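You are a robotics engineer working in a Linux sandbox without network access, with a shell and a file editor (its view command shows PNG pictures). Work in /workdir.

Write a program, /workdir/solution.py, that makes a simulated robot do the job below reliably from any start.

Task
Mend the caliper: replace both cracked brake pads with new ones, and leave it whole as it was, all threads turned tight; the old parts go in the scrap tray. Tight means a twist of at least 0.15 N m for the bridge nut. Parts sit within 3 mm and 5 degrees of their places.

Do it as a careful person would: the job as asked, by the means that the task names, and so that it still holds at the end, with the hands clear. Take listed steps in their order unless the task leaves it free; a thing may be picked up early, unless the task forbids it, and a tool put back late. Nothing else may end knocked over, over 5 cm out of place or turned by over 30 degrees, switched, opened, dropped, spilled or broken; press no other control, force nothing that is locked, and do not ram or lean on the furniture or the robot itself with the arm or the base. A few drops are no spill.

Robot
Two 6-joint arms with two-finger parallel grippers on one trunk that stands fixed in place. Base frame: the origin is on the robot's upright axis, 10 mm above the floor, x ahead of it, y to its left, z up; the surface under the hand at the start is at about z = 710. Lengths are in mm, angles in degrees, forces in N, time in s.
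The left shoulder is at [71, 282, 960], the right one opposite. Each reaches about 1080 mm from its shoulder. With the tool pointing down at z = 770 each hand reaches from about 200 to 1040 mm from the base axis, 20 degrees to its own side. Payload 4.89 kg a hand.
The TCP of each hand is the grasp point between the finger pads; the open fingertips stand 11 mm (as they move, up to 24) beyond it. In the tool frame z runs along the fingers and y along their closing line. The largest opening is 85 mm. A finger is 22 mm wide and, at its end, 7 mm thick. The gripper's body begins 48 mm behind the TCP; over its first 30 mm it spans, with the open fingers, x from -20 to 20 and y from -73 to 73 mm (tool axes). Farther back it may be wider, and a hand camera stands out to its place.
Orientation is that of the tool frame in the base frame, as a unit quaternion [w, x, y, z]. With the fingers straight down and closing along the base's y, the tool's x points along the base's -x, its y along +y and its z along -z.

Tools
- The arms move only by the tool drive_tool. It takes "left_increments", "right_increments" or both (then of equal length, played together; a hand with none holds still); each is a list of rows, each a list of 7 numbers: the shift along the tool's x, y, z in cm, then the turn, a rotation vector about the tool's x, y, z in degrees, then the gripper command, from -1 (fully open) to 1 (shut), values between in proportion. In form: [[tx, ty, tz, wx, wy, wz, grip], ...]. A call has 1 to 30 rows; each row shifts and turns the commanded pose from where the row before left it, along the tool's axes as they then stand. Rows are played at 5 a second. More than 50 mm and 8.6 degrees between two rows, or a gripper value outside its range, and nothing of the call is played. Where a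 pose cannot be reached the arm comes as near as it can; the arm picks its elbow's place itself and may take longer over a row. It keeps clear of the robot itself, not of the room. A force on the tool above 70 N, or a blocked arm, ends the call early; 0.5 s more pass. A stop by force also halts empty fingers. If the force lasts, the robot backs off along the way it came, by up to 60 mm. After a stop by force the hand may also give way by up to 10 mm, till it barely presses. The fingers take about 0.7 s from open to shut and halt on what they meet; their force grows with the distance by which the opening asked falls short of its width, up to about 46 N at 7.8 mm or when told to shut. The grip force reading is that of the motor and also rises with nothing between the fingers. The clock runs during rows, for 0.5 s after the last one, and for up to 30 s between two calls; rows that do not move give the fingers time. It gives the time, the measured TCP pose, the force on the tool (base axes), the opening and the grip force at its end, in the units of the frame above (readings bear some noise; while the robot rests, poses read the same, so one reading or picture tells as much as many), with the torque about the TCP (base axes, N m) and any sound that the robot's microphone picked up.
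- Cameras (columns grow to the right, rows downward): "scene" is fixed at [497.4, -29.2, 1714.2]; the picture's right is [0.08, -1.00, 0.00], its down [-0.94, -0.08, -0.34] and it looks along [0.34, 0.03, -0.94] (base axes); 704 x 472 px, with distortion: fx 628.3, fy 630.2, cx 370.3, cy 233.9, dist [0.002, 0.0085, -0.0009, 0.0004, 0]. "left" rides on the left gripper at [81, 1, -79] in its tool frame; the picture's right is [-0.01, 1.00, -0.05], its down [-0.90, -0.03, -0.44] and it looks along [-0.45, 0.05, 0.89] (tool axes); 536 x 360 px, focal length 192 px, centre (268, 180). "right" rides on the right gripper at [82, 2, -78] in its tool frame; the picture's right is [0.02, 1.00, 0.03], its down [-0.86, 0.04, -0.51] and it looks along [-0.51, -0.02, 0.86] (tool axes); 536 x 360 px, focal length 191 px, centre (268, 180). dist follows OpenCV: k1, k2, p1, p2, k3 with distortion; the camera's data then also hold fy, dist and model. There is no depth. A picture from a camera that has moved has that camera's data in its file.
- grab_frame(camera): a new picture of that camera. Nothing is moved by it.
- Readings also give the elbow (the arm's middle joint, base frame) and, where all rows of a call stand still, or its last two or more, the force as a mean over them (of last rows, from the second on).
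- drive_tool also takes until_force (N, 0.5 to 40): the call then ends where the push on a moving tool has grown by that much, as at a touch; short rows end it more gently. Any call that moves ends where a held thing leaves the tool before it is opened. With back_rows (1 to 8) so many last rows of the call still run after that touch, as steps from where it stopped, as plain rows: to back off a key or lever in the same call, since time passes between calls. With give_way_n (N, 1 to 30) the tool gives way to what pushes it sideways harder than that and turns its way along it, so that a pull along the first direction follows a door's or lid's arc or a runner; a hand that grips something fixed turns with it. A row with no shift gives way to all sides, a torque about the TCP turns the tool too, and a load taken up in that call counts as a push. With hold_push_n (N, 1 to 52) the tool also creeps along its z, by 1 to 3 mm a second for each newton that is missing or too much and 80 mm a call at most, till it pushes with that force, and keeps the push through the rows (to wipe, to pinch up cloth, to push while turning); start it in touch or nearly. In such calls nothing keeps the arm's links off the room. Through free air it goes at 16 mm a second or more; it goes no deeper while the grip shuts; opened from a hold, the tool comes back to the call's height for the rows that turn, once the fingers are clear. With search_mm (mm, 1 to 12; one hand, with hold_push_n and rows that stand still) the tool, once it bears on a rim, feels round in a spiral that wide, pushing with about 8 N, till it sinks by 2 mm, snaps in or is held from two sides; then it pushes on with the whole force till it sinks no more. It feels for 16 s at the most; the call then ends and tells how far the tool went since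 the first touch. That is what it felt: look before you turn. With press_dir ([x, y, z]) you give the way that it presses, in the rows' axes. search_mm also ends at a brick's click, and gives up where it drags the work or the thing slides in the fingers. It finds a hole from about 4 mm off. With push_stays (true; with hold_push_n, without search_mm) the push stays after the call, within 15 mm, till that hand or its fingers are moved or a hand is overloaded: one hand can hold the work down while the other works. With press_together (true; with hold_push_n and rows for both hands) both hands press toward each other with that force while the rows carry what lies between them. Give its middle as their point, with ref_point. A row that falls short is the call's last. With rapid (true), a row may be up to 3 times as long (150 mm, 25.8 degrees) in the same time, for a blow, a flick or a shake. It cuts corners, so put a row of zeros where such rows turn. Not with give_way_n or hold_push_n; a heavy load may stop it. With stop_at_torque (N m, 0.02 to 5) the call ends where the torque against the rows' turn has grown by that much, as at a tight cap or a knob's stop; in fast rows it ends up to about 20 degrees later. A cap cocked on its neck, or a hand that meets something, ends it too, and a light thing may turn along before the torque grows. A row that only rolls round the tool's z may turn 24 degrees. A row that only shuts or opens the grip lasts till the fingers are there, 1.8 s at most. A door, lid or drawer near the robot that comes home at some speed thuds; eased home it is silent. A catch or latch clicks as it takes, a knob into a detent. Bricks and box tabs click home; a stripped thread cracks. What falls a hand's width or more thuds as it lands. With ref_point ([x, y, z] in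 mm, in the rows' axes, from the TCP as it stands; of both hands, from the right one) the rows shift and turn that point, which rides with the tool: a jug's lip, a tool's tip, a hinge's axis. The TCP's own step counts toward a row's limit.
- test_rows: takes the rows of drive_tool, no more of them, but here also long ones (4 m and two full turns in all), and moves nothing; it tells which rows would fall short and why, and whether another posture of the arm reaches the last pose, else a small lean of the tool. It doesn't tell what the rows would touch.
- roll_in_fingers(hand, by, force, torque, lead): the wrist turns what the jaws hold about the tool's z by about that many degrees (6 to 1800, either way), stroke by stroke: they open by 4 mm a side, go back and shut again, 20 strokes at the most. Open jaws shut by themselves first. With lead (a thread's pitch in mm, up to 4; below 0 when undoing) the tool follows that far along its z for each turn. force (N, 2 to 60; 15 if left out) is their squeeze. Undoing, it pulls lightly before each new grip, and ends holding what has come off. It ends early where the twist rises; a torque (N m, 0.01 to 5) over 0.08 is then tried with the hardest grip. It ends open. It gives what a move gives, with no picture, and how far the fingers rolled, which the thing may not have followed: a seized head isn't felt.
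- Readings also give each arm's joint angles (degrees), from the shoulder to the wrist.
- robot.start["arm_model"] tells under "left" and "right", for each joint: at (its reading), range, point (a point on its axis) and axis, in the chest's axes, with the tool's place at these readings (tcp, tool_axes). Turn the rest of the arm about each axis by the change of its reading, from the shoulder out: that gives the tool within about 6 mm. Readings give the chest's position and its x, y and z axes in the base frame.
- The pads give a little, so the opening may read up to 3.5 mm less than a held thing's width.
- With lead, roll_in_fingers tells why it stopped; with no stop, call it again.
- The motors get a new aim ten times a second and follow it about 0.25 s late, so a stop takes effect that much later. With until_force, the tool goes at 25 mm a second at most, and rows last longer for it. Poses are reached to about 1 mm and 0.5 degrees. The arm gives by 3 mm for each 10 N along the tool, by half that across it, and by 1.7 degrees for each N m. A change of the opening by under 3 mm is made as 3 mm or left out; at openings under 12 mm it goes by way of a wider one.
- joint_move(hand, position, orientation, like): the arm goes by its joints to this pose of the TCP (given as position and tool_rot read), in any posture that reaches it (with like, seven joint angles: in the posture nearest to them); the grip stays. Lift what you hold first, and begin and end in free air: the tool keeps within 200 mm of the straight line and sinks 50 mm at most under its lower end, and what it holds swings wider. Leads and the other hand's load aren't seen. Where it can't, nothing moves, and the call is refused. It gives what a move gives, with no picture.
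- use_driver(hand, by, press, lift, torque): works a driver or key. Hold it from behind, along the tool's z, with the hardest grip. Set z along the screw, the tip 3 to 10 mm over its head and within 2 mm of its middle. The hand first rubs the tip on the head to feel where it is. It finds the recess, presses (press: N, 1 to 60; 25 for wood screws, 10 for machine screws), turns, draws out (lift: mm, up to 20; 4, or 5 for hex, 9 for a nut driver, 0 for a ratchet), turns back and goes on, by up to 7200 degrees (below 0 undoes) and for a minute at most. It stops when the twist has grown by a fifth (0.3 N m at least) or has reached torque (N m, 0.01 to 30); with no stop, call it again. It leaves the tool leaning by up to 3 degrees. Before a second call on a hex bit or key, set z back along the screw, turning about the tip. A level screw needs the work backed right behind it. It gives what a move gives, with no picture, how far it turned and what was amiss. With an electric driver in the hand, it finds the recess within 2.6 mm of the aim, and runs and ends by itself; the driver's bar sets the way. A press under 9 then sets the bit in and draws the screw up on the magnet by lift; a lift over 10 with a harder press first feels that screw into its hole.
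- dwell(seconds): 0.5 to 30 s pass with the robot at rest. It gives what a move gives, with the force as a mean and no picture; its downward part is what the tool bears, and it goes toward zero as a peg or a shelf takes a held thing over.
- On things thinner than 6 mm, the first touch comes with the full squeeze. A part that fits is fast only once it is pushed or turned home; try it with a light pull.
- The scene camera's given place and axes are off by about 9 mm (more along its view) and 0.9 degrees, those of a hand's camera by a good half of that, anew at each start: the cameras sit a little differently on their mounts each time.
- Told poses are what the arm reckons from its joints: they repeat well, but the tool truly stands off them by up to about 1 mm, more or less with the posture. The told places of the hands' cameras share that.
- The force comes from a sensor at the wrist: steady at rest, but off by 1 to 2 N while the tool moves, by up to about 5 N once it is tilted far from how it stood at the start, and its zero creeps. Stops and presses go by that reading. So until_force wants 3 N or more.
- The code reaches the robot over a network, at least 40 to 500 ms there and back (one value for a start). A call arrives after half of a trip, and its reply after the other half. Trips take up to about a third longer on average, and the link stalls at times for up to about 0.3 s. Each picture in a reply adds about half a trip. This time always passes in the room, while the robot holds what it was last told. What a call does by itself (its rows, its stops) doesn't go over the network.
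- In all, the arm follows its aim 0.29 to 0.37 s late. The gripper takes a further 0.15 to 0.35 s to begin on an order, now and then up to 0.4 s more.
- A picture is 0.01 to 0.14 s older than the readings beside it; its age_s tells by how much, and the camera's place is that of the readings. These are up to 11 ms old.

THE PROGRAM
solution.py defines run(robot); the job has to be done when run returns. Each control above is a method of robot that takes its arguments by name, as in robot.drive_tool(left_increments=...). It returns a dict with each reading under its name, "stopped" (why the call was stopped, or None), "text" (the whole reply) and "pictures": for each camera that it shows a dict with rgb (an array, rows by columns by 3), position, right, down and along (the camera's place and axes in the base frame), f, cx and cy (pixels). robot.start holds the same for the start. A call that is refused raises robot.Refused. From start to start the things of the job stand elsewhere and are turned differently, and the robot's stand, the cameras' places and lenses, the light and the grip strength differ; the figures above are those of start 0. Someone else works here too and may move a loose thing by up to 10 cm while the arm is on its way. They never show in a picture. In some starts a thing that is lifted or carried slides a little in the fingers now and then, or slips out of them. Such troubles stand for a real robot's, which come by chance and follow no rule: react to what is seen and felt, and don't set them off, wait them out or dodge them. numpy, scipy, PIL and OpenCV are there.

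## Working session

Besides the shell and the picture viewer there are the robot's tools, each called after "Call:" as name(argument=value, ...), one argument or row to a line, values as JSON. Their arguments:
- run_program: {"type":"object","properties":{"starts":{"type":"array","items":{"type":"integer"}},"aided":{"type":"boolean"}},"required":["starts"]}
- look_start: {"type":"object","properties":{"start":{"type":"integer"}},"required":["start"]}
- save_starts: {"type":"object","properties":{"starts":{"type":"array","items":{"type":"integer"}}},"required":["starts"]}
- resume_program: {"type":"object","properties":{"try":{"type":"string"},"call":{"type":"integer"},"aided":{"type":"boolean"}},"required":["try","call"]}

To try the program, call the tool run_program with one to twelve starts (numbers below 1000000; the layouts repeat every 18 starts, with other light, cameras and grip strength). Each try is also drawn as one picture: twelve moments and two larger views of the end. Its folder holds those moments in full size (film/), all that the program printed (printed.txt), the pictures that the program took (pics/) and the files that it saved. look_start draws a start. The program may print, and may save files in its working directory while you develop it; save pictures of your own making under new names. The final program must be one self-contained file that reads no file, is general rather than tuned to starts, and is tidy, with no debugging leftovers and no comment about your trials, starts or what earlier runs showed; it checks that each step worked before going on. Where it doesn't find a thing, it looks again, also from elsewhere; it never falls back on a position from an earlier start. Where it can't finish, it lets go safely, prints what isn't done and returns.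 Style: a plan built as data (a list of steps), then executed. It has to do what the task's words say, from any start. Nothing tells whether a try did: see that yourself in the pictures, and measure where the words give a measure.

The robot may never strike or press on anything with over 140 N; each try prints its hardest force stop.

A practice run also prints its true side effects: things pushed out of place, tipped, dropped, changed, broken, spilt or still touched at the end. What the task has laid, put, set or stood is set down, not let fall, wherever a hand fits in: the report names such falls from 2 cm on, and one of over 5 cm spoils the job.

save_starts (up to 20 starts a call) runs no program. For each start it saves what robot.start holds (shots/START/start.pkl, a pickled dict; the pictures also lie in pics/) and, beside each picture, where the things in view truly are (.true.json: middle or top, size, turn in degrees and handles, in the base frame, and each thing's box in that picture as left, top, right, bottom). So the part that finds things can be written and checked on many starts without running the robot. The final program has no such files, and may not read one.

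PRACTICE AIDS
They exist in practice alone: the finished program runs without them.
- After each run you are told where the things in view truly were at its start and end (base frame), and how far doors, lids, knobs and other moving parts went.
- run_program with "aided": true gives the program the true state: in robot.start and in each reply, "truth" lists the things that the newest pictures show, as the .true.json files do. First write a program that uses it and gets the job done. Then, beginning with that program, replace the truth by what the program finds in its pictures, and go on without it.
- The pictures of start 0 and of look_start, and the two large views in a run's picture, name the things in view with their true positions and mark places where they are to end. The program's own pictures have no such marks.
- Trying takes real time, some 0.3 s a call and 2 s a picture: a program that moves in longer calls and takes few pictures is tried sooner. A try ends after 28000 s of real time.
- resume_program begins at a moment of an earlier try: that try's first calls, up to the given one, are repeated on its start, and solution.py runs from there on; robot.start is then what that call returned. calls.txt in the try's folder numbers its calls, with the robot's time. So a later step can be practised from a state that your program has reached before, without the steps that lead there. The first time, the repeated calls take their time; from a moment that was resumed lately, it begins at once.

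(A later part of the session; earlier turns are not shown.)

```bash
cd /workdir && cat src/40_hand.py src/50_bench.py
```

```text
# --------------------------------------------------------------------------------------
# One arm with its gripper and camera
# --------------------------------------------------------------------------------------

DOWN = frame(turn=(0, 180, 0))
STILL = np.zeros(6)


def way_out(tool):
    """The direction nearest to straight up in which the open fingers come off a part."""
    way = UP - tool[2, 1] * tool[:3, 1]
    return way / length(way)


class Trouble(Exception):
    """Something did not go as expected; the step may be tried again."""


class Hand:
    """Keeps track of the commanded pose, since the robot takes only increments."""

    BASE = np.array([60.0, 420.0, 960.0])
    WRIST_BACK, WRIST_ASIDE, WRIST_LINK = 242.0, 134.0, 100.0
    MAX_STRETCH, MAX_ROLL, MAX_LEAN = 802.0, 163.0, 54.0
    FULL_OPENING = 85.0
    MOUNT_ERROR = (5, 5, 10, 0.7, 0.7, 0.7)  # how far the camera may sit from its told pose
    GIVE = 0.3  # mm for each newton along the tool

    def __init__(self, robot, name, side):
        self.robot, self.name, self.side = robot, name, side
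        self.base = self.BASE * (1, side, 1)
        self.rest = frame((520, side * 560, 1030)) @ DOWN
        self.reply = robot.start
        self.pose = self.measured_pose()
        self.opening = min(self.FULL_OPENING, self.read("width"))
        self.last_picture = None
        self.mount_error = np.eye(4)
        self.camera = inverse(self.pose) @ camera_pose(self.picture())
        self.palette = None

    def read(self, quantity):
        return np.array(self.reply[f"{self.name}_{quantity}"], float)

    def measured_pose(self):
        pose = frame(self.read("position"))
        pose[:3, :3] = Rotation.from_quat(np.roll(self.read("tool_rot"), -1)).as_matrix()
        return pose

    def picture(self):
        self.last_picture = self.robot.grab_frame(camera=self.name)["pictures"][self.name]
        return self.last_picture

    def view_of(self, picture):
        eye = camera_pose(picture) @ self.mount_error
        gripper = Body(gripper_shape(round(float(self.read("width")))), eye @ inverse(self.camera))
        return View(picture, eye, [gripper], self.palette)

    def remount(self, correction):
        """Corrects the camera's pose, in its own axes."""
        self.mount_error, self.camera = self.mount_error @ correction, self.camera @ correction

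    def look(self):
        """Takes a picture; its camera's pose also tells the tool's more finely than a reading."""
        view = self.view_of(self.picture())
        self.pose = view.pose @ inverse(self.camera)
        return view

    def heading(self, pose):
        """Direction of the arm's plane with the tool at this pose."""
        x, y, _ = apply(pose, -self.WRIST_BACK * UP) - self.base
        return np.degrees(np.arctan2(y, x) + self.side * np.arcsin(min(1, self.WRIST_ASIDE / np.hypot(x, y))))

    def wrist(self, pose):
        """The wrist's joints with the tool at this pose; x runs along their link and y across the arm's plane."""
        plane = upright(*apply(pose, -self.WRIST_BACK * UP), self.heading(pose))
        forward, _, upward = pose[:3, 2] @ plane[:3, :3]
        return Body(WRIST, plane @ frame(turn=(0, -np.degrees(np.arctan2(forward, -upward)), 0)), (1, self.side, 1))

    def stretch(self, pose):
        """Distance from the shoulder to the forearm's end with the tool at this pose."""
        return length(self.wrist(pose).world((-self.WRIST_LINK, self.WRIST_ASIDE, 0)) - self.base)

    def bodies(self, pose, opening):
        return Body(gripper_shape(round(opening), True), pose), self.wrist(pose)

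    def posture(self, pose):
        """Position, lean and yaw of a tool pose; the yaw is unwrapped as the wrist would take it."""
        axis = np.cross(-UP, pose[:3, 2])
        lean = axis / (length(axis) + 1e-12) * (180 - tilt_of(pose))
        heading = self.heading(pose)
        return np.r_[pose[:3, 3], lean, heading + wrapped(yaw_of(frame(turn=-lean) @ pose @ DOWN) - heading)]

    def roll(self, pose):
        return self.posture(pose)[6] - self.heading(pose)

    def reaches(self, pose):
        return (tilt_of(pose @ DOWN) < self.MAX_LEAN and 330 < self.stretch(pose) < self.MAX_STRETCH
                and abs(self.roll(pose)) < self.MAX_ROLL)

    def drive(self, steps, **options):
        """Plays steps given in mm and degrees; returns whether all of them were played."""
        grip = 1 - 2 * min(self.opening / self.FULL_OPENING, 1)
        for first in range(0, len(steps), 30):
            batch = np.array(steps[first:first + 30], float)
            rows = np.column_stack([batch[:, :3] / 10, batch[:, 3:], np.full(len(batch), grip)])
            try:
                self.reply = self.robot.drive_tool(**{f"{self.name}_increments": rows.tolist()}, **options)
            except self.robot.Refused as refusal:
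                raise Trouble(f"a move was refused: {refusal}") from refusal
            self.pose = functools.reduce(nudged, batch, self.pose)
            if self.reply["stopped"] or length(self.read("position") - self.pose[:3, 3]) > 12:
                self.pose = self.measured_pose()
                return False
        return True

    def route(self, here, there, pace=40):
        """The poses that lead from here to there, at most `pace` apart, easing in and out."""
        start = self.posture(here)
        way = self.posture(there) - start
        rows = max(length(way[:3]) / pace, (length(way[3:6]) + abs(way[6])) / 8)
        count = int(np.ceil(rows + min(2, 3 * rows) + 1e-6))
        speeds = np.array([min(k + 1, count - k, 3) for k in range(count)])
        postures = start + np.outer(np.cumsum(speeds) / speeds.sum(), way)
        return [frame(posture[:3], posture[3:6]) @ upright(0, 0, 0, posture[6]) @ DOWN for posture in postures]

    def follow(self, poses):
        if not self.drive([*map(between, [self.pose, *poses], poses)] + [STILL] * 2):
            raise Trouble(f"the {self.name} arm was stopped: {self.reply['stopped']}")

    def move(self, *poses):
        """Goes through free air from pose to pose."""
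        self.follow(sum(map(self.route, [self.pose, *poses], poses), []))

    def feel(self, shift, force, pace=2.0):
        """Shifts the tool until it meets that force, which it then eases; returns how far it got."""
        start, unloaded = self.pose, self.read("ft_force")
        way = np.asarray(shift) / length(shift)
        count = min(30, int(np.ceil(length(shift) / pace)))
        if self.drive([np.r_[start[:3, :3].T @ shift / count, 0, 0, 0]] * count, until_force=force):
            ahead = length(shift)
        else:
            self.drive([STILL] * 2)
            ahead = (self.read("position") - start[:3, 3]) @ way
        load = max(0, (unloaded - self.read("ft_force")) @ way)
        if load > 1.5:
            ahead = (self.read("position") - start[:3, 3]) @ way
            self.drive([np.r_[start[:3, :3].T @ way * -self.GIVE * (load - 1), 0, 0, 0]])
        self.pose = frame(ahead * way) @ start
        return ahead

    def grip(self, opening):
        self.opening = max(0.0, opening)
        self.drive([STILL] * 3)
        return self.read("width")


# --------------------------------------------------------------------------------------
# What is on the bench, and where
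# --------------------------------------------------------------------------------------


@dataclass(frozen=True)
class Kind:
    """How a kind of thing looks and, for a part, how it is gripped."""

    shape: Shape
    symmetry: int  # the turn after which it looks the same
    material: str  # the material whose colour tells it from other things
    colour: object
    handles: tuple = ()  # closing axis, middle and width; the first handle is that of the upright part
    depth: float = 0  # how far the fingers reach below the middle of the first handle
    play: float = 0  # how much wider the jaws open
    squeeze: float = 85  # how much narrower they are asked to shut
    leans: tuple = (0,)  # how the tool may lean about the closing line
    rights_from: float = 38  # how far it may be rolled over and still fall back on its foot


@dataclass(frozen=True)
class Grasp:
    tool: np.ndarray  # the tool's pose in the part's axes
    width: float
    opening: float
    cost: float = 0


NUT_HANDLES = (("y", (0, 0, 7), 13), ("x", (0, 0, 5.5), 15), ("z", (0, 0, 5.5), 11))
BRIDGE_HANDLES = (*[("y", (x, 0, 22), 14) for x in (0, -26, 26)], *[("y", (x, 0, 6), 21.6) for x in (0, -35, 35)],
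                  *[("z", (x, y, 14.2), 28.4) for x in (0, -27, 27) for y in (-6, 6)])
SPRING_HANDLES = (*[("y", (x, 0, 7.5), 42) for x in (27, -27, 0)], *[("x", (0, y, 5), 84) for y in (-18, 18)],
                  *[("z", (x, y, 6.3), 12.5) for x in (0, -27, 27) for y in (-17, 17)])
PAD_HANDLES = (("y", (0, 0, 67), 5.2), ("x", (0, 0, 64), 25), ("x", (0, -10, 38), 80.4),
               *[("z", (x, 0, 25), 50) for x in (-28, 28)],
               *[("y", (x, -6, z), 17) for x in (-30, 30) for z in (11, 39)])
PAD_GRIP = dict(handles=PAD_HANDLES, depth=9.5, play=13, leans=(0, -10, 10, -20, 20), rights_from=0)

KINDS = {
    "caliper": Kind(CALIPER, 180, "housing", View.is_red),
    "rack": Kind(RACK, 180, "wood", View.is_tan),
    "tray": Kind(TRAY, 180, "tray", View.is_plain),
    "nut": Kind(NUT, 60, "nut", View.is_plain, NUT_HANDLES, depth=4.5, play=7.5),
    "bridge": Kind(BRIDGE, 180, "bridge", View.is_red, BRIDGE_HANDLES, depth=6.5, play=11, leans=(0, -15, 15)),
    "spring": Kind(SPRING, 180, "spring", View.is_plain, SPRING_HANDLES, depth=4, play=11, squeeze=6),
    "old pad": Kind(PAD, 360, "backplate", View.is_plain, **PAD_GRIP),
    "new pad": Kind(PAD, 360, "backplate", View.is_blue, **PAD_GRIP),
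}

# Each part's seat in the caliper's axes: x, y, z and yaw.
SEATS = {
    "right nut": (STUD_X, 0, 84.1, 30), "left nut": (-STUD_X, 0, 84.1, 30),
    "bridge": (0, 0, 71.6, 0), "spring": (0, 0, 70.3, 0),
    "far old pad": (0, 26.3, 17.8, 0), "near old pad": (0, -26.3, 17.8, 180),
    "far new pad": (0, 26.3, 17.8, 0), "near new pad": (0, -26.3, 17.8, 180),
}


def cost_of(choice):
    return choice[0]


class Thing:
    def __init__(self, name):
        self.name = name
        self.kind = next(kind for ending, kind in KINDS.items() if name.endswith(ending))
        self.body = None
        self.support = None  # the thing that it rests in, if it is not on the bench top

    def grasp(self, handle, lean, overlap, aside=0, turn=np.eye(4), cost=0):
        """A grasp whose fingertips stand `overlap` beyond the handle's middle and `aside` from it."""
        axis, middle, width = handle
        width *= self.body.size[0]
        closing = {"x": (0, 0, 90), "y": (0, 0, 0), "z": (90, 0, 0)}[axis]
        tool = (turn @ frame(middle * self.body.size, closing) @ DOWN @ frame(turn=(0, lean, 0))
                @ frame((aside, 0, overlap - tip_reach(width))))
        return Grasp(tool, width, min(width + self.kind.play, Hand.FULL_OPENING), cost)

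    def usual_grasps(self):
        """Grasps from the part's upper side, as its seat needs them."""
        kind = self.kind
        for turn, lean in itertools.product(symmetries(min(180, kind.symmetry)), kind.leans):
            overlap = (kind.depth - 11 * abs(np.sin(np.radians(lean)))) / np.cos(np.radians(lean))
            yield self.grasp(kind.handles[0], lean, overlap, turn=turn)

    def spare_grasps(self):
        """Grasps from all sides, for a part that has fallen."""
        own = self.body.at(np.eye(4))
        leans = np.arange(0, 360, 15 if self.kind.rights_from else 7.5)
        for handle, lean, overlap, aside in itertools.product(self.kind.handles, leans, (7, 3), (0, -7, 7)):
            grasp = self.grasp(handle, lean, overlap, aside, cost=7 - overlap + abs(aside) + abs(handle[1][0]) / 8)
            if (tilt_of(self.body.pose @ grasp.tool @ DOWN) < Hand.MAX_LEAN and grasp.opening > grasp.width + 2
                    and Body(gripper_shape(round(grasp.width + 2)), grasp.tool).distance(own.wire).min() > 0):
                yield from (replace(grasp, tool=grasp.tool @ flip) for flip in symmetries(180))


class Bench:
    MIDDLE, HALF_SPANS, CELL = (740, 0, 715), (400, 760), 4
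    FAIR_MATCH, GOOD_MATCH, SURE_MATCH = 0.62, 0.72, 0.9
    MOST_DOUBT = 0.33
    UNKNOWN_HEIGHT = 120  # taken for the rim of things that are no part of the job; wide ones are taken as higher
    UPRIGHT = 4  # a tilt that counts as none
    ROLLS = (0, 15, 30, 38, 60, 90, 120, 150)

    def __init__(self):
        self.things = {name: Thing(name) for name in ("caliper", "rack", "tray", *SEATS)}
        self.holders = self.caliper, self.rack, self.tray = [*self.things.values()][:3]
        self.height = self.grid = self.room = self.skyline = self.clutter = None
        self.random = np.random.default_rng(0)

    def seat(self, part, lift=0):
        *place, yaw = SEATS[part.name]
        return self.caliper.body.pose @ upright(*(place + lift * UP) * self.caliper.body.size, yaw)

    def misfit(self, part):
        """The twist that leads from a part's seat to where it is."""
        seat = self.seat(part)
        return min((between(seat @ turn, part.body.pose) for turn in symmetries(part.kind.symmetry)), key=length)

    def in_seat(self, part):
        """Whether a part is in its place; a nut may still be up on its thread."""
        error = self.misfit(part)
        if part.kind.shape is NUT:
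            error[2], error[5] = max(0, abs(error[2]) - THREAD_LENGTH), 0
        return length(error[:3]) < 2.8 and length(error[3:]) < 4

    def in_tray(self, part):
        return (abs(self.tray.body.local(part.body.points)) < TRAY.points.max(0) + (2, 2, 15)).all()

    def moved_along(self, thing, body):
        """The other known things' bodies, were this thing moved with what rests in it."""
        return {other: other.body.at(body.pose @ inverse(thing.body.pose) @ other.body.pose)
                if other.support is thing else other.body
                for other in self.things.values() if other is not thing and other.body}

    def around(self, thing, body):
        return [other for other in self.moved_along(thing, body).values()
                if length((other.middle - body.middle)[:2]) < 260]

    def update(self, thing, body):
        for other, moved in self.moved_along(thing, body).items():
            other.body = moved
        thing.body = body

    def fitted(self, thing, guess, views, freedom, **options):
        """Fits a guess to the views; it scores nothing where the thing's colour is missing."""
        others = self.around(thing, guess)
        fit = Fit(guess, views, freedom, others, **options)
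        shown = np.concatenate([thing.kind.colour(view, view.colours_of(thing.kind.material, fit.body, others))
                                for view in views])
        fit.score *= shown.sum() > 0.25 * len(shown)
        return fit

    def match(self, thing, guesses, views, freedom, reaches=Fit.NEAR, pivot=None, least=FAIR_MATCH):
        """Fits each guess in turn and notes the best fit. Returns its score, or 0 if none scores enough."""
        if thing is self.tray:  # its walls stand out by their tint rather than their brightness
            views = [view.against_bench() for view in views]
            reaches = np.maximum(reaches, 2.5)
        best = None
        for guess in guesses:
            fit = self.fitted(thing, guess, views, freedom, reaches=reaches, pivot=pivot)
            if fit.score > (best.score + 0.01 if best else least):
                best = fit
                if best.score > self.SURE_MATCH:
                    break
        if not best:
            return 0
        self.update(thing, best.body)
        return best.score

    def track(self, thing, views):
        """Finds a thing again close to where it was."""
        turns = (0, -20, 20) if thing.kind.symmetry == 60 else (0,)
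        guesses = [thing.body.at(thing.body.pose @ upright(0, 0, 0, turn)) for turn in turns]
        tipped = tilt_of(thing.body.pose) > self.UPRIGHT
        freedom = (3, 3, 0.15 if thing in (self.rack, self.tray) else 1, tipped, tipped, 15 if len(turns) > 1 else 3)
        pivot = frame(thing.body.middle)
        score = self.match(thing, guesses, views, freedom, pivot=pivot)
        return (score > self.GOOD_MATCH or self.match(thing, guesses, views, freedom, reaches=Fit.FAR, pivot=pivot,
                                                      least=self.GOOD_MATCH) or score)

    def search(self, thing, views, freedom=(8, 8, 0.1, 0, 0, 15), least=FAIR_MATCH):
        """Looks for a thing that stands upright anywhere on the bench top."""
        body = thing.body.at(np.eye(4)).resting_on(self.height)
        grid = level_grid((*self.MIDDLE[:2], body.middle[2]), self.HALF_SPANS, 2 if thing.name in SEATS else 4)
        yes, no = coverage(views, View.is_thing, grid)
        known = [other.body for other in self.things.values() if other.body and thing not in (other, other.support)]
        guesses = [guess.turned(turn * UP) for guess in footprint_matches(body, grid, (yes > 0) & (no == 0), no > 0, 6)
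                   if all(other.distance(guess.middle[None] - np.outer((0, 6, 12), UP)).min() > 0 for other in known)
                   for turn in range(0, thing.kind.symmetry, 180)]
        outlines = [view.against_bench() for view in views]
        guesses = (Fit(guess, outlines, freedom, self.around(thing, guess), Fit.ROUGH).body for guess in guesses)
        found = self.match(thing, guesses, views, freedom, least=least)
        if found:
            thing.support = None
        return found

    def hunt(self, part, views, spot):
        """Looks for a part that may lie any way up, and on anything, near a spot."""
        for holder in self.holders:
            if length(holder.body.middle - spot) < 220 and not self.track(holder, views):
                self.match(holder, [holder.body], views, (9, 9, 0, 0, 0, 5), reaches=(25, 18, *Fit.FAR))
        colour = {BRIDGE: View.is_red, PAD: View.is_thing}.get(part.kind.shape, View.is_dull)
        swarm = Swarm(part.body, views, [*self.moved_along(part, part.body).values()], colour, self.random)
        guesses = [part.body, *(part.body.at(self.seat(part, lift)) for lift in (0, THREAD_LENGTH)),
                   *swarm.best(*self.tumbles(part, spot))]
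        relief, turn = self.relief(part), 200 / length(np.ptp(part.body.points, axis=0))
        choices = []
        for guess in guesses:
            loose = self.fitted(part, guess, views, (2, 2, 2, 6, turn, turn))
            choices.append((self.doubt(part, loose, spot, relief) + turn / 100, loose))
            body = loose.body.settled()
            drop = np.min(body.wire[:, 2] - self.under(relief, body.wire))
            body = body.at(raised(body.pose, -drop * (abs(drop) < 5)))
            level = self.fitted(part, body, views, (2, 2, 0.1 if abs(drop) < 5 else 2, 0, 0, turn),
                                pivot=frame(body.middle))
            choices.append((self.doubt(part, level, spot, relief) - 0.02, level))
        doubt, best = min(choices, key=cost_of)
        if doubt > self.MOST_DOUBT:
            return False
        part.body = best.body
        if part.kind.shape is NUT:  # of its like poses, take one with z up and x level
            body = best.body.turned(180 * best.body.pose[:3, 0] * (tilt_of(best.body.pose) > 90))
            part.body = min((body.at(body.pose @ turn) for turn in symmetries(120)), key=lambda b: abs(b.pose[2, 0]))
        part.support = next((holder for holder in self.holders
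                             if self.under(self.footprint(holder.body.points), part.body.middle)), None)
        return True

    def doubt(self, part, fit, spot, relief):
        """Grows as a fit scores low, floats, sinks into things or lies far off; less on the once bare bench top."""
        body = fit.body
        gap = min(body.points[:, 2].min() - self.height, self.gap(body, part))
        bare = self.under((self.room > 8) & (relief < self.height + 1), body.wire).mean()
        return 1 - fit.score + max(0, abs(gap) - 2) / 15 + max(0, length((body.middle - spot)[:2]) - 50) / 1000 - bare / 10

    def strays(self, part, views):
        """Spots where something lies on the bench top that was bare, the nearest to the part first."""
        yes, no = coverage(views, View.is_thing, self.grid + 5 * UP)
        free = (self.room > 12) & ~ndimage.binary_dilation(self.relief(part) > self.height + 1, iterations=3)
        patches, count = ndimage.label((yes > 0) & (no == 0) & free)
        least = np.sort(np.ptp(part.body.shape.points, axis=0))[::2].prod() / 3 / self.CELL ** 2
        spots = [self.grid[patches == k].mean(0) for k in range(1, count + 1) if (patches == k).sum() > least]
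        return sorted(spots, key=lambda spot: length(spot - part.body.middle))

    def tumbles(self, part, spot, count=120000):
        """Ways in which a part may have come to rest near a spot: places of its middle, and rotations."""
        random = self.random
        x, y = random.normal(0, random.choice((15, 35, 60), count), (2, count))
        yaw, pitch = random.normal(0, random.choice((8, 30, 90), (2, count)))
        roll, flat = random.uniform(-180, 180, count), random.random(count) < 0.4
        angles = yaw + yaw_of(part.body.pose), pitch * ~flat, np.where(flat, 90 * np.round(roll / 90), roll)
        turns = Rotation.from_euler("ZYX", np.column_stack(angles), degrees=True).as_matrix()
        places = np.column_stack([spot[0] + x, spot[1] + y, 0 * x])
        wire = random.choice(part.body.shape.wire - part.body.shape.middle, 60) * part.body.size
        points = wire @ turns.transpose(0, 2, 1) + places[:, None]
        on_top = (self.under(self.relief(part), points) - points[..., 2]).max(1)
        places[:, 2] = np.maximum(on_top - random.exponential(12, count), self.height - points[..., 2].min(1))
        return places, turns

    def cells(self, points):
        return np.clip((points - self.grid[0, 0])[..., :2] / self.CELL, 0, np.array(self.grid.shape[:2]) - 1)

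    def footprint(self, points):
        return filled_hull(self.cells(points)[:, ::-1], self.grid.shape[:2])

    def under(self, chart, points):
        return chart[tuple(np.moveaxis(self.cells(points).round().astype(int), -1, 0))]

    def chart(self, views):
        """Maps the bench top: how much room each spot has, and where unknown things stand."""
        self.height = self.caliper.body.pose[2, 3]
        self.grid = level_grid((*self.MIDDLE[:2], self.height), self.HALF_SPANS, self.CELL)
        seen_bare = ndimage.binary_opening(coverage(views, View.is_thing, self.grid)[1], iterations=2)
        patches = ndimage.label(seen_bare)[0]
        bare = patches == np.bincount(patches.ravel(), minlength=2)[1:].argmax() + 1
        for thing in self.holders:
            bare |= ndimage.binary_dilation(self.footprint(thing.body.points), iterations=2)
        bare = ndimage.binary_closing(bare, iterations=3)
        self.room = ndimage.distance_transform_edt(bare) * self.CELL
        unknown = ndimage.binary_erosion(self.footprint(self.grid[bare]), iterations=8) & ~bare
        heights = self.UNKNOWN_HEIGHT + np.clip(3 * (self.CELL * ndimage.distance_transform_edt(unknown) - 40), 0, 180)
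        self.skyline = self.height + ndimage.maximum_filter(unknown * heights, 7)
        rims = self.grid[unknown & ndimage.binary_dilation(bare)]
        tops = (self.grid + heights[..., None] * UP)[::4, ::4][(heights > self.UNKNOWN_HEIGHT)[::4, ::4]]
        self.clutter = np.vstack([tops] + [rims + z * UP for z in range(0, self.UNKNOWN_HEIGHT + 1, 20)])

    def is_over_clutter(self, points):
        return self.skyline is None or (points[:, 2] > self.under(self.skyline, points)).all()

    def relief(self, part):
        """A chart of how high everything but the part stands."""
        heights = self.skyline
        for body in self.moved_along(part, part.body).values():
            for corners in map(body.world, body.shape.corners):
                heights = np.maximum(heights, self.footprint(corners) * corners[:, 2].max())
        return heights

    def gap(self, body, part):
        """Distance from a body to the nearest known thing other than the part."""
        return min((min(body.distance(other.wire).min(), other.distance(body.points).min())
                    for other in self.around(part, body)), default=np.inf)

    def clearance(self, body, part):
        """The same, but with unknown things too, and a margin around these."""
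        near = self.clutter[length(self.clutter - body.middle) < 260]
        return min(self.gap(body, part), body.distance(near).min() - 15 if len(near) else np.inf)

    def parking_places(self, part, suits):
        """Poses on the bare bench top for a part, with their costs: near it, and with room around.

        A part that cannot be held upright is put down rolled over as little as may be. If it
        will not right itself from there, its top is to point to the robot, with plenty of room.
        """
        squares = {}
        spots = self.grid[::5, ::5][self.room[::5, ::5] > 40]
        turns = (0,) if part.kind.symmetry == 60 else (0, -45, 45, 90)
        for spot, turn in itertools.product(spots[length(spots - self.caliper.body.middle) < 420], turns):
            body = part.body.at(upright(*spot, yaw_of(part.body.pose) + turn))
            room = self.under(self.room, body.wire).min()
            gap = min(room - 10, self.clearance(body, part)) if room > 30 else 0
            if gap > 20:
                way = length((spot - part.body.middle)[:2]) + abs(turn) / 3
                cost = way / 5 + spot[0] / 30 + max(0, 50 - gap) + max(0, 90 - room) / 4
                squares.setdefault((*spot // 60, turn), []).append((cost, body.pose))
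        places = sorted((min(square, key=cost_of) for square in squares.values()), key=cost_of)
        places = itertools.islice((place for place in places if suits(place[1])), 15 * len(turns))
        landings = [(abs(roll), part.body.at(turn @ frame(turn=(roll, 0, 0))).resting_on(0).pose)
                    for roll in {s * roll for s in SIGNS for roll in self.ROLLS}
                    for turn in symmetries(min(180, part.kind.symmetry))]
        goals = []
        for (cost, place), (roll, landing) in itertools.product(places, landings):
            pose = place @ landing
            lying = 300 + 2 * abs(roll - 90) + 60 * pose[0, 2] + pose[0, 3] / 5
            goals.append((cost + (1.7 * roll if roll <= part.kind.rights_from else lying), pose))
        return sorted(goals, key=cost_of)
```

```bash
cd /workdir && cat src/60_job.py
```

```text
# --------------------------------------------------------------------------------------
# The skills that the plan is made of
# --------------------------------------------------------------------------------------


class Job:
    HEADROOM = 128  # above the bench top, for a hand that travels
    CARRY_HEIGHT, CARRY_PACE = 12, 15
    TIGHT, TIGHT_AIM = 0.2, 0.3
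    TRAY_LEAN = 42
    NEARLY_DOWN = 4.5
    PEEK = 17  # a lift that leaves the bridge on its studs
    LOOKOUTS = ((690, 1030), (600, 1100), (760, 1060))  # x and z of the tool, for views of the whole bench

    def __init__(self, robot):
        self.hands = [Hand(robot, "left", 1), Hand(robot, "right", -1)]
        self.hand = self.hands[0]
        self.bench = Bench()
        self.held = None
        self.grasp = self.first_grasp = None  # as last seen, and as it was taken
        self.aim = None  # the tool pose at which a part was last to be taken or put
        self.mishaps = []  # such poses that did not work out

    # Moving about

    def use(self, hand):
        """Makes this the working hand and takes the other out of its way."""
        for other in self.hands:
            if other is not hand and length(between(other.pose, other.rest)) > 10:
                self.hand = other
                self.travel(other.rest)
        self.hand = hand

    def load(self, hand, tool, part=None, grasp=None):
        """Points on the hand, its wrist and the part in it."""
        held = [part.body.at(tool @ inverse(grasp.tool))] if part else []
        return np.vstack([body.wire for body in (*hand.bodies(tool, grasp.width if part else 20), *held)])

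    def aloft(self, hand, tool, part=None, grasp=None):
        """The tool's pose, raised until its load clears all that is on the bench."""
        ceiling = (self.bench.height or Bench.MIDDLE[2] + 25) + self.HEADROOM
        return raised(tool, max(0, ceiling - self.load(hand, tool, part, grasp)[:, 2].min()))

    def travel(self, tool):
        hand = self.hand
        hand.move(*[self.aloft(hand, end, self.held, self.grasp) for end in (hand.pose, tool)], tool)

    def rises(self, *tools):
        """How far the tool has to be raised from each pose for its load to clear what is below."""
        relief = ndimage.maximum_filter(self.bench.relief(self.held), 7)
        loads = (self.load(self.hand, tool, self.held, self.grasp) for tool in tools)
        return np.array([np.max(self.bench.under(relief, load) - load[:, 2]) for load in loads])

    def carry(self, tool):
        """Takes the held part over that pose, slowly and low, so that a slip does little harm."""
        hand = self.hand
        route = [hand.pose, *hand.route(hand.pose, tool, self.CARRY_PACE)]
        levels = np.array([pose[2, 3] for pose in route])
        least = levels + self.rises(*route) + self.CARRY_HEIGHT
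        least[0] = max(least[0], levels[0])
        rows = np.arange(len(route))
        heights = np.max(least - self.CARRY_PACE * abs(rows - rows[:, None]), axis=1)
        first, *rest = map(raised, route, heights - levels)
        hand.follow(hand.route(hand.pose, first, self.CARRY_PACE) + rest)

    def look_at(self, point, tool, distance=130, slant=0.15):
        """Takes the camera over a point, with the tool turned as given but leaning out if need be."""
        hand = self.hand
        outward = np.cross(point - hand.base, UP)
        sight = hand.camera[:3, 3] + distance * np.array([-slant, 0, 1])
        for lean in range(0, 50, 3):
            pose = frame(turn=lean * outward / length(outward)) @ tool
            pose[:3, 3] += point - apply(pose, sight)
            pose = self.aloft(hand, raised(pose, max(0, point[2] + 45 - pose[2, 3])), self.held, self.grasp)
            if hand.stretch(pose) < hand.MAX_STRETCH - 4 and self.bench.is_over_clutter(self.load(hand, pose)):
                break
        excess = hand.roll(pose) - np.clip(hand.roll(pose), -hand.MAX_ROLL, hand.MAX_ROLL)
        self.travel(pose @ upright(0, 0, 0, excess))
        return hand.look()

    def open_wide(self):
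        """Has the next move take the fingers out of the camera's way, unless they hold something."""
        if not self.holding():
            self.hand.opening = Hand.FULL_OPENING

    # Finding things

    def overview(self, hand, x=690, height=1030):
        self.use(hand)
        self.open_wide()
        pictures = []
        for y in (420, 120):
            self.travel(frame((x, hand.side * y, height)) @ DOWN)
            pictures.append(hand.picture())
        return pictures

    def spot_caliper(self, views):
        """The caliper's rough place, from the red patch of its housing."""
        body = Body(HOUSING, frame(Bench.MIDDLE))
        grid = level_grid(body.middle, Bench.HALF_SPANS, Bench.CELL)
        yes, no = coverage(views, View.is_red, grid)
        red = yes / np.maximum(yes + no, 1)
        for guess in footprint_matches(body, grid, red, 1 - red, 3):
            guess.pose = upright(*guess.pose[:3, 3], wrapped(yaw_of(guess.pose) + 90, 180) - 90)
            fit = Fit(guess, [view.red_patch(guess) for view in views], (15, 15, 8, 0, 0, 10, 0.03),
                      reaches=(12, 8, 5, 3), mount=Hand.MOUNT_ERROR)
            if fit.score > 0.3:
                return Body(CALIPER, fit.body.pose, fit.body.size)
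        return None

    def assemble(self, caliper):
        """Notes the caliper's place, with its old parts in their seats."""
        self.bench.caliper.body = caliper
        for part in self.bench.things.values():
            if part.name in SEATS and part.kind is not KINDS["new pad"]:
                part.body = Body(part.kind.shape, self.bench.seat(part), caliper.size)
                part.support = self.bench.caliper

    def feel_height(self):
        """How much higher the bridge is to the touch than it looks."""
        hand, bridge = self.hand, self.bench.things["bridge"].body
        tool = frame((*bridge.middle[:2], bridge.points[:, 2].max() + tip_reach(0) + 8)) @ DOWN
        if not hand.reaches(self.aloft(hand, tool)):
            return 0
        hand.opening = 0
        self.travel(tool)
        gap = hand.feel(-13 * UP, 4, pace=1)
        hand.move(self.aloft(hand, tool))
        return 8 - gap

    def calibrate(self, pictures):
        """Finds how the working hand's camera sits, and the caliper's place, from views all round it."""
        hand, bench = self.hand, self.bench
        for yaw, lean, distance in ((-90, 0, 160), (0, -12, 210), (0, 22, 160), (90, 0, 160), (150, 0, 160)):
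            turn = upright(0, 0, 0, yaw_of(bench.caliper.body.pose) + 90 - hand.side * yaw)
            self.look_at(bench.caliper.body.world(70 * UP), turn @ DOWN @ frame(turn=(0, lean, 0)), distance)
            pictures = [*pictures, hand.last_picture]
        for shape, reaches in ((HOUSING, (60, 50, 40, 30, 25, 20)), (HOUSING, (20, 15, 10, 8, 6, 4)),
                               (CALIPER, Fit.NEAR), (CALIPER, Fit.NEAR)):
            views = [hand.view_of(picture) for picture in pictures]
            body = Body(shape, bench.caliper.body.pose, bench.caliper.body.size)
            fit = Fit(body, [view.red_patch(body) if shape is HOUSING else view for view in views],
                      (9, 9, 9, 0, 0, 3, 0.03), bench.around(bench.caliper, body), reaches, hand.MOUNT_ERROR)
            hand.remount(fit.mount)
            self.assemble(Body(CALIPER, fit.body.pose, fit.body.size))
        if fit.score < 0.75:
            raise Trouble("the caliper is not seen clearly")

        rise = self.feel_height()
        hand.remount(inverse(hand.camera) @ raised(hand.camera, -rise))
        self.assemble(fit.body.at(raised(fit.body.pose, rise)))
        in_tool = [View(picture, hand.camera, [], None) for picture in pictures]
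        fingers = Fit(Body(OPEN_FINGERS, np.eye(4)), in_tool, (1, 1, 0.3))
        if fingers.score > 0.8:
            hand.camera = frame(fingers.body.pose[:3, 3] * (-1, -1, 0)) @ hand.camera

        views, caliper = [hand.view_of(picture) for picture in pictures], bench.caliper.body
        hand.palette = [np.median(chroma(np.vstack([view.colours_of(material, caliper) for view in views])), 0)
                        for material in ("plate", "background")]
        bench.height = caliper.pose[2, 3]
        return [hand.view_of(picture) for picture in pictures]

    def survey(self):
        bench, high, views = self.bench, [], []
        for hand in self.hands[::-1]:
            pictures = []
            for x, height in self.LOOKOUTS:
                pictures += self.overview(hand, x, height)
                caliper = bench.caliper.body if high else self.spot_caliper([*map(hand.view_of, pictures)])
                if caliper:
                    break
            else:
                raise Trouble("the caliper is not found")
            self.assemble(caliper)
            views += self.calibrate(pictures)
            high += map(hand.view_of, pictures)
        if not self.find_supplies(high):
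            high = [hand.view_of(picture) for hand in self.hands for picture in self.overview(hand, *self.LOOKOUTS[2])]
            if not self.find_supplies(high):
                raise Trouble("the tray or the new pads are not found")
        bench.chart(views)

    def find_supplies(self, views):
        """Finds the tray, and the rack with the new pads; returns whether all of them were seen."""
        bench, size = self.bench, self.bench.caliper.body.size
        pads = [bench.things[name] for name in ("far new pad", "near new pad")]
        bench.rack.body, bench.tray.body = Body(RACK, np.eye(4), size), Body(TRAY, np.eye(4))
        for pad, x in zip(pads, (-56, 56)):
            pad.body, pad.support = Body(PAD, frame((x, 5.8, RACK_FLOOR) * size), size), bench.rack
        return (bench.search(bench.tray, views, (8, 8, 0.1, 0, 0, 10, 0.03, 0.04, 0.04))
                and bench.search(bench.rack, views)
                and all(bench.match(pad, [pad.body, pad.body.turned(180 * UP)], views, (2, 2, 0.2, 0, 0, 2))
                        or bench.search(pad, views) for pad in pads))

    def inspect(self, thing, spot):
        """Looks for a thing near a spot, from three sides."""
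        bench = self.bench
        if not self.holding():
            self.use(min(self.hands, key=lambda hand: length(spot - hand.base) - 60 * (hand is self.hand)))
        self.open_wide()
        heading = self.hand.heading(frame(spot) @ DOWN)
        views = [self.look_at(spot, upright(0, 0, 0, heading + yaw) @ DOWN, 180, 0.5) for yaw in (-120, 0, 120)]
        if thing.name not in SEATS:
            return bench.track(thing, views) or bench.search(thing, views)
        return any(bench.hunt(thing, views, spot) for _ in range(3))

    def seek(self, thing):
        """Looks for a thing where it was last, then all over the bench."""
        bench, spot = self.bench, thing.body.middle
        if self.inspect(thing, np.r_[spot[:2], min(spot[2], bench.under(bench.relief(thing), spot) + 10)]):
            return
        hands = [self.hand] if self.holding() else sorted(self.hands, key=lambda hand: hand is not self.hand)
        views = [hand.view_of(picture) for hand in hands for picture in self.overview(hand)]
        if not any(self.inspect(thing, spot) for spot in bench.strays(thing, views)[:4]):
            raise Trouble(f"the {thing.name} is not found")

    def find(self, thing, view):
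        """Finds a thing in this view or, failing that, in further ones."""
        bench = self.bench
        if thing.support:
            self.find(thing.support, view)
        if not (bench.track(thing, [view]) or bench.search(thing, [view], least=0.8)):
            self.seek(thing)

    # Choosing how to grip

    def effort(self, hand, part, pose, grasp, limit=np.inf):
        """How awkward it is to hold a part at this pose in this way; inf if it cannot be done within the limit."""
        tool = pose @ grasp.tool
        cost = tilt_of(tool @ DOWN) / 2
        if cost > limit or not hand.reaches(tool):
            return np.inf
        above = self.aloft(hand, tool, part, grasp)
        cost += max(0, hand.stretch(above) - 770) / 3 + abs(hand.roll(tool)) / 40
        cost += sum(5 + tilt_of(tool @ DOWN) for aim in self.mishaps if length(between(aim, tool)) < 18)
        bodies = [*hand.bodies(tool, grasp.opening), hand.bodies(tool, grasp.width)[0]]
        gap = min(body.points[:, 2].min() for body in bodies) - self.bench.height
        if cost > limit or gap < -3 or not hand.reaches(above):
            return np.inf
        gap = min(gap, *(self.bench.clearance(body, part) for body in bodies))
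        return cost + max(0, 12 - gap) + 15 * max(0, 1 - gap) if gap > -3 else np.inf

    def best_goal(self, hand, part, grasp, goals, limit=np.inf):
        """The cheapest of the goals (cost, pose), which come sorted, for a part held in this way."""
        best = np.inf, None
        for cost, pose in goals:
            if cost >= limit:
                break
            cost += self.effort(hand, part, pose, grasp, limit - cost)
            if cost < limit:
                limit, best = cost, (cost, pose)
        return best

    def best_grip(self, part, pose, goals, anyhow=False):
        """The hand and grasp that take a part from this pose to one of the goals, if there are any."""
        limit, best = np.inf, None
        for grasps in (part.usual_grasps, part.spare_grasps):
            picks = [(self.effort(hand, part, pose, grasp) + grasp.cost + 3 * (hand is not self.hand), hand, grasp)
                     for hand, grasp in itertools.product(self.hands, grasps())]
            for cost, hand, grasp in sorted(picks, key=cost_of):
                if cost < limit:
                    cost += self.best_goal(hand, part, grasp, goals, limit - cost)[0]
                if cost < limit:
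                    limit, best = cost, (hand, grasp)
            if best or not anyhow or self.bench.in_seat(part):
                break
        return best

    # Taking and putting

    def take(self, part, goals, anyhow=False):
        """Shuts a hand on the part so that it can go to one of the goals."""
        for _ in range(4):
            grip = self.best_grip(part, part.body.pose, goals, anyhow)
            if not grip:
                raise Trouble(f"the {part.name} is out of reach")
            hand, grasp = grip
            self.use(hand)
            hand.opening = grasp.opening
            expected, self.aim = part.body.pose, part.body.pose @ grasp.tool
            first = self.look_at(part.body.middle, self.aim)
            self.find(part, first)
            change = between(expected, part.body.pose)
            if length(change[:3]) > 10 or length(change[3:]) > 35 or hand is not self.hand:
                continue
            hand.opening = grasp.opening
            out = way_out(part.body.pose @ grasp.tool)
            self.travel(frame(32 * out) @ part.body.pose @ grasp.tool)
            second = hand.look()
            if self.bench.track(part, [second]) and self.bench.track(part, [first, second]):
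                break
            self.seek(part)
        else:
            raise Trouble(f"the {part.name} is not seen from close by")
        hand.move(frame(22 * out) @ part.body.pose @ grasp.tool)
        if hand.feel(-22 * out, 5) < 20.5:
            raise Trouble(f"the fingers meet something beside the {part.name}")
        if abs(hand.grip(grasp.width - part.kind.squeeze) - grasp.width) > 3:
            raise Trouble(f"the fingers have not caught the {part.name}")
        self.held, self.grasp, self.first_grasp = part, grasp, grasp

    def holding(self):
        """Whether the part is still in the hand; its place is noted as the hand's."""
        if self.held:
            self.held.body = self.held.body.at(self.hand.pose @ inverse(self.grasp.tool))
            if self.hand.read("width") < self.grasp.width - 3.5:
                self.held = None
        return self.held is not None

    def check_hold(self, part):
        if not self.holding():
            raise Trouble(f"the {part.name} slipped from the fingers")

    def pull(self, part, height):
        """Raises the held part straight up."""
        got = self.hand.feel(height * UP, 30, 4)
        self.check_hold(part)
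        if got < height - 3:
            self.hand.feel(-(got + 1) * UP, 5)
            self.let_go()
            raise Trouble(f"the {part.name} is stuck")

    def part_from_spring(self, bridge):
        """Raises the bridge on its studs. If the spring is seen to come along, it is rubbed off on them."""
        hand, spring = self.hand, self.bench.things["spring"]
        self.pull(bridge, self.PEEK)
        clinging = spring.body.at(raised(spring.body.pose, self.PEEK))
        others = self.bench.around(spring, clinging)
        for x, y in [(2.2, 0), (0, 2.2), (-2.2, 0), (0, -2.2)] * 5:
            if Fit(clinging, [hand.look()], (0.5, 0.5, 0.3), others, (2, 1.5, 1.5)).score < Bench.FAIR_MATCH:
                return
            hand.drive([(*shift, 0, 0, 0) for shift in (8 * UP, (x, y, 0), -4 * UP, -4 * UP, (-x, -y, 0), 0 * UP)])
            self.check_hold(bridge)
        hand.feel(-(self.PEEK + 2) * UP, 4)
        self.let_go()
        raise Trouble("the spring clings to the bridge")

    def lift(self, part):
        if self.bench.in_seat(part) and part.kind.shape is NUT:
            self.unscrew(part)
        elif self.bench.in_seat(part) and part.kind.shape is BRIDGE:
            self.part_from_spring(part)
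        self.pull(part, max(0, *self.rises(self.hand.pose)) + 5)
        part.support = None

    def check_grasp(self, view):
        """Measures how the part sits in the fingers."""
        part, tool, bench = self.held, self.hand.pose, self.bench
        self.grasp = self.first_grasp
        self.check_hold(part)
        pivot = tool @ frame((tip_reach(self.grasp.width) - part.kind.depth) * UP)
        slides = [frame((x, 0, z), (0, turn, 0))
                  for z in np.arange(0, part.kind.depth, 4) for turn in (0, -7, 7, -14, 14) for x in (0, -4, 4)]
        guesses = [part.body.at(pivot @ slide @ inverse(pivot) @ part.body.pose) for slide in slides]
        score = bench.match(part, guesses[:1], [view], (0.5, 0.5, 0.5, 0.5, 1.5, 1), pivot=pivot)
        slid = score < bench.SURE_MATCH and bench.match(part, guesses, [view], (3, 0.7, 3, 1, 6, 1.5), pivot=pivot,
                                                        least=max(score + 0.06, bench.GOOD_MATCH))
        self.grasp = replace(self.grasp, tool=inverse(part.body.pose) @ tool)
        if slid:
            self.first_grasp = self.grasp

    def let_go(self):
        self.holding()
        self.hand.grip(self.grasp.opening)
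        self.held = None

    def lower(self, part, height):
        """Lowers the held part, edging away from what it rubs on; returns how far short of that height it rests."""
        hand, unloaded = self.hand, self.hand.read("ft_force")
        for _ in range(4):
            height -= hand.feel(-(height + 6) * UP, 4)
            self.check_hold(part)
            rub = (hand.read("ft_force") - unloaded) * (1, 1, 0)
            if height < self.NEARLY_DOWN or length(rub) < 1.3:
                break
            hand.drive([between(hand.pose, frame(0.8 * rub / length(rub)) @ hand.pose)])
        return height

    def set_down(self, part, goal, support=None, shifts=((0, 0),)):
        """Lowers the held part onto a pose on its support until it rests there."""
        hand = self.hand
        anchor = support.body.pose if support else None
        self.aim = goal @ self.grasp.tool
        self.carry(self.aim)
        for x, y in shifts:
            view, pose = hand.look(), goal
            self.check_grasp(view)
            if support:
                if not self.bench.track(support, [view]):
                    self.find(support, view)
                    raise Trouble(f"the {support.name} was not seen where it had been")
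                pose = support.body.pose @ inverse(anchor) @ goal
            tool = pose @ self.grasp.tool @ frame((x, y, 0))
            height = max(0, *self.rises(tool)) + 5
            hand.move(raised(tool, height))
            short = self.lower(part, height)
            if short < self.NEARLY_DOWN:
                part.support = support
                return
            hand.feel((height + 4 - short) * UP, 30, 4)
        raise Trouble(f"the {part.name} does not go down into its place")

    def release(self, part):
        """Lets go of the part, backs off and sees where it lies."""
        self.let_go()
        self.hand.move(frame(35 * way_out(self.hand.pose)) @ self.hand.pose)
        if tilt_of(part.body.pose) < 10:
            part.body = part.body.settled()
            self.find(part, self.hand.look())
        else:
            self.seek(part)

    def pick_up(self, part, goals, anyhow):
        """Gets the part into the air; returns the goal to go for."""
        if not self.holding():
            self.take(part, goals, anyhow)
            self.lift(part)
        goal = self.best_goal(self.hand, part, self.grasp, goals)[1]
        if goal is None:
            raise Trouble(f"no place for the {part.name} is within reach")
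        return goal

    def park(self, part, suits=lambda pose: True):
        self.set_down(part, self.pick_up(part, self.bench.parking_places(part, suits), anyhow=True))
        self.release(part)

    def fetch(self, part, goals, anyhow=False):
        """Picks the part up, by way of the bench if it has to change hands or to be stood up first."""
        for _ in range(4):
            if (self.best_goal(self.hand, part, self.grasp, goals)[0] < np.inf if self.holding()
                    else self.best_grip(part, part.body.pose, goals, anyhow)):
                return self.pick_up(part, goals, anyhow)
            self.park(part, lambda pose: self.best_grip(part, pose, goals))
        raise Trouble(f"the {part.name} cannot be gripped as it has to be")

    # Threads

    def regrip(self, nut, direction):
        """Opens, winds the wrist to the start of a stroke in that direction and shuts on the flats again."""
        hand = self.hand
        self.let_go()
        back = -direction * 60 * ((hand.MAX_ROLL + direction * hand.roll(hand.pose)) // 60)
        floor = self.bench.seat(nut)[2, 3]
        hand.pose = raised(hand.pose, hand.read("position")[2] - hand.pose[2, 3])
        rise = max(nut.body.pose[2, 3] + 2, floor + 5.2) + tip_reach(self.grasp.width) - hand.pose[2, 3]
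        count = int(abs(back) // 24) + 1
        hand.drive([(0, 0, -rise, 0, 0, 0)] + [(0, 0, 0, 0, 0, -back / count)] * count + [STILL] * 2)
        unloaded = hand.read("ft_force")[2], hand.read("moment")[2]
        if abs(hand.grip(0) - self.grasp.width) > 2.5:
            raise Trouble(f"the fingers have lost the {nut.name}")
        nut.body = nut.body.at(nut.body.pose @ upright(0, 0, 0, back))
        self.held = nut
        self.grasp = self.first_grasp = replace(self.grasp, tool=inverse(nut.body.pose) @ hand.pose)
        return unloaded

    def turn(self, nut, angle, pace=23.5, push=0, **options):
        """Turns the held nut (anticlockwise from above is positive), following its thread."""
        hand, count = self.hand, int(abs(angle) // pace) + 1
        step = np.array([0, 0, PITCH * nut.body.size[2] / 360, 0, 0, 1]) * -angle / count
        start = hand.pose
        finished = hand.drive([step + (0, 0, push, 0, 0, 0)] + [step] * (count - 1), **options)
        hand.pose = nudged(start, step * count * (hand.roll(hand.pose) - hand.roll(start)) / angle)
        self.check_hold(nut)
        return finished

    def unscrew(self, nut):
        hand = self.hand
        for _ in range(11):
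            force, _ = self.regrip(nut, 1)
            self.turn(nut, hand.MAX_ROLL - 1 - hand.roll(hand.pose))
            hand.drive([(0, 0, -2, 0, 0, 0)] + [STILL] * 3)
            if force - hand.read("ft_force")[2] < 2 and self.holding():
                return
            hand.drive([(0, 0, 2, 0, 0, 0)])
        self.let_go()
        raise Trouble(f"the {nut.name} does not come off its thread")

    def snug(self, nut):
        """Turns the nut on in short steps; returns the highest twist that it withstood."""
        hand, peak = self.hand, 0
        _, moment = self.regrip(nut, -1)
        width = hand.read("width")
        for _ in range(8):
            self.turn(nut, -10)
            peak = max(peak, hand.read("moment")[2] - moment)
            if peak > self.TIGHT_AIM or hand.read("width") > width + 0.9:
                break
        return peak

    # The plan's steps

    def set_aside(self, part):
        if self.holding() or part.support or tilt_of(part.body.pose) > Bench.UPRIGHT:
            self.park(part)

    def lay_down(self, pad):
        """Lowers a pad that stands aslant in the tray, by the finger that is under it."""
        hand, bench, self.held = self.hand, self.bench, None
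        for opening in range(15, 86, 10):
            hand.grip(opening)
        hand.move(hand.pose @ frame(-25 * UP))
        foot = np.array([0, -14.2, 2]) * pad.body.size
        flat = pad.body.pose @ frame(foot, (90 - self.TRAY_LEAN, 0, 0)) @ frame(-foot)
        guesses = [pad.body.at(flat @ frame(-slide * UP)) for slide in (9, 0, 18, 27)]
        pad.body = guesses[0]
        view = self.look_at(bench.tray.body.middle, DOWN, 200)
        bench.track(bench.tray, [view])
        if not bench.match(pad, guesses, [view], (8, 1, 8, 1, 8, 1), reaches=Fit.FAR):
            raise Trouble(f"the {pad.name} is not seen in the tray")

    def scrap_places(self, pad):
        """Poses in a free half of the tray: flat, or at a slant from which the pad can be laid down."""
        bench, tray = self.bench, self.bench.tray.body
        taken = [tray.local(part.body.middle)[0] for part in bench.things.values()
                 if part.support is bench.tray and part is not pad]
        goals = []
        for half, turn in itertools.product([-np.sign(taken[0])] if taken else SIGNS, symmetries(180)):
            pose = tray.pose @ frame((half * 45 * tray.size[0], 0, 0), (0, 0, 90)) @ turn
            for foot, roll in ((45, self.TRAY_LEAN), (37, 90), (-37, -90)):
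                body = pad.body.at(pose @ frame((0, foot, 0), (roll, 0, 0)))
                goals.append((0, body.resting_on(tray.pose[2, 3] + TRAY_FLOOR).pose))
        return goals

    def scrap(self, pad):
        bench = self.bench
        if self.holding() or not bench.in_tray(pad):
            self.set_down(pad, self.fetch(pad, self.scrap_places(pad), anyhow=True), bench.tray)
            by_its_faces = abs(self.grasp.tool[1, 1]) > 0.9
            (self.lay_down if by_its_faces else self.release)(pad)
        if not bench.in_tray(pad):
            raise Trouble(f"the {pad.name} is not in the tray")

    def fit(self, part):
        bench = self.bench
        if self.holding() or not bench.in_seat(part):
            seat = bench.seat(part, THREAD_LENGTH if part.kind.shape is NUT else 0)
            goals = [(0, seat @ turn) for turn in symmetries(part.kind.symmetry)]
            shifts = [(0, 0), (0, 0), (1, 0), (-1, 0), (0, 1), (0, -1), (2, 0), (-2, 0)]
            self.set_down(part, self.fetch(part, goals), bench.caliper, shifts)
            self.release(part)
        if not bench.in_seat(part):
            raise Trouble(f"the {part.name} does not sit in its place")

    def tighten(self, nut):
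        self.fit(nut)
        self.take(nut, [(0, nut.body.pose)])
        hand, floor = self.hand, self.bench.seat(nut)[2, 3]
        for _ in range(14):
            self.regrip(nut, -1)
            pace = 23.5 if nut.body.pose[2, 3] > floor + 2.8 else 11
            free = self.turn(nut, 1 - hand.MAX_ROLL - hand.roll(hand.pose), pace, push=0.8, stop_at_torque=0.15)
            if not free and self.snug(nut) > self.TIGHT:
                break
        else:
            self.let_go()
            raise Trouble(f"the {nut.name} does not get tight")
        self.release(nut)
        if length(self.bench.misfit(nut)[:3]) > 2.5:
            raise Trouble(f"the {nut.name} is not down on the bridge")

    def withdraw(self):
        self.use(self.hands[0])
        self.travel(self.hand.rest)

    def recover(self, part=None):
        """Gets the working hand up and clear after a mishap, and sees where the part is now."""
        hand = self.hand
        if self.aim is not None:
            self.mishaps.append(self.aim)
        if not self.holding():
            hand.grip(max(hand.opening, hand.read("width") + 8))
        hand.feel(25 * (UP if self.held else way_out(hand.pose)), 30, 5)
        hand.move(self.aloft(hand, hand.pose, self.held, self.grasp))
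        if part and not self.holding():
            self.seek(part)

    def unload(self):
        """Lowers the held part onto whatever is below and lets go of it."""
        self.hand.feel(-250 * UP, 5)
        self.let_go()
```

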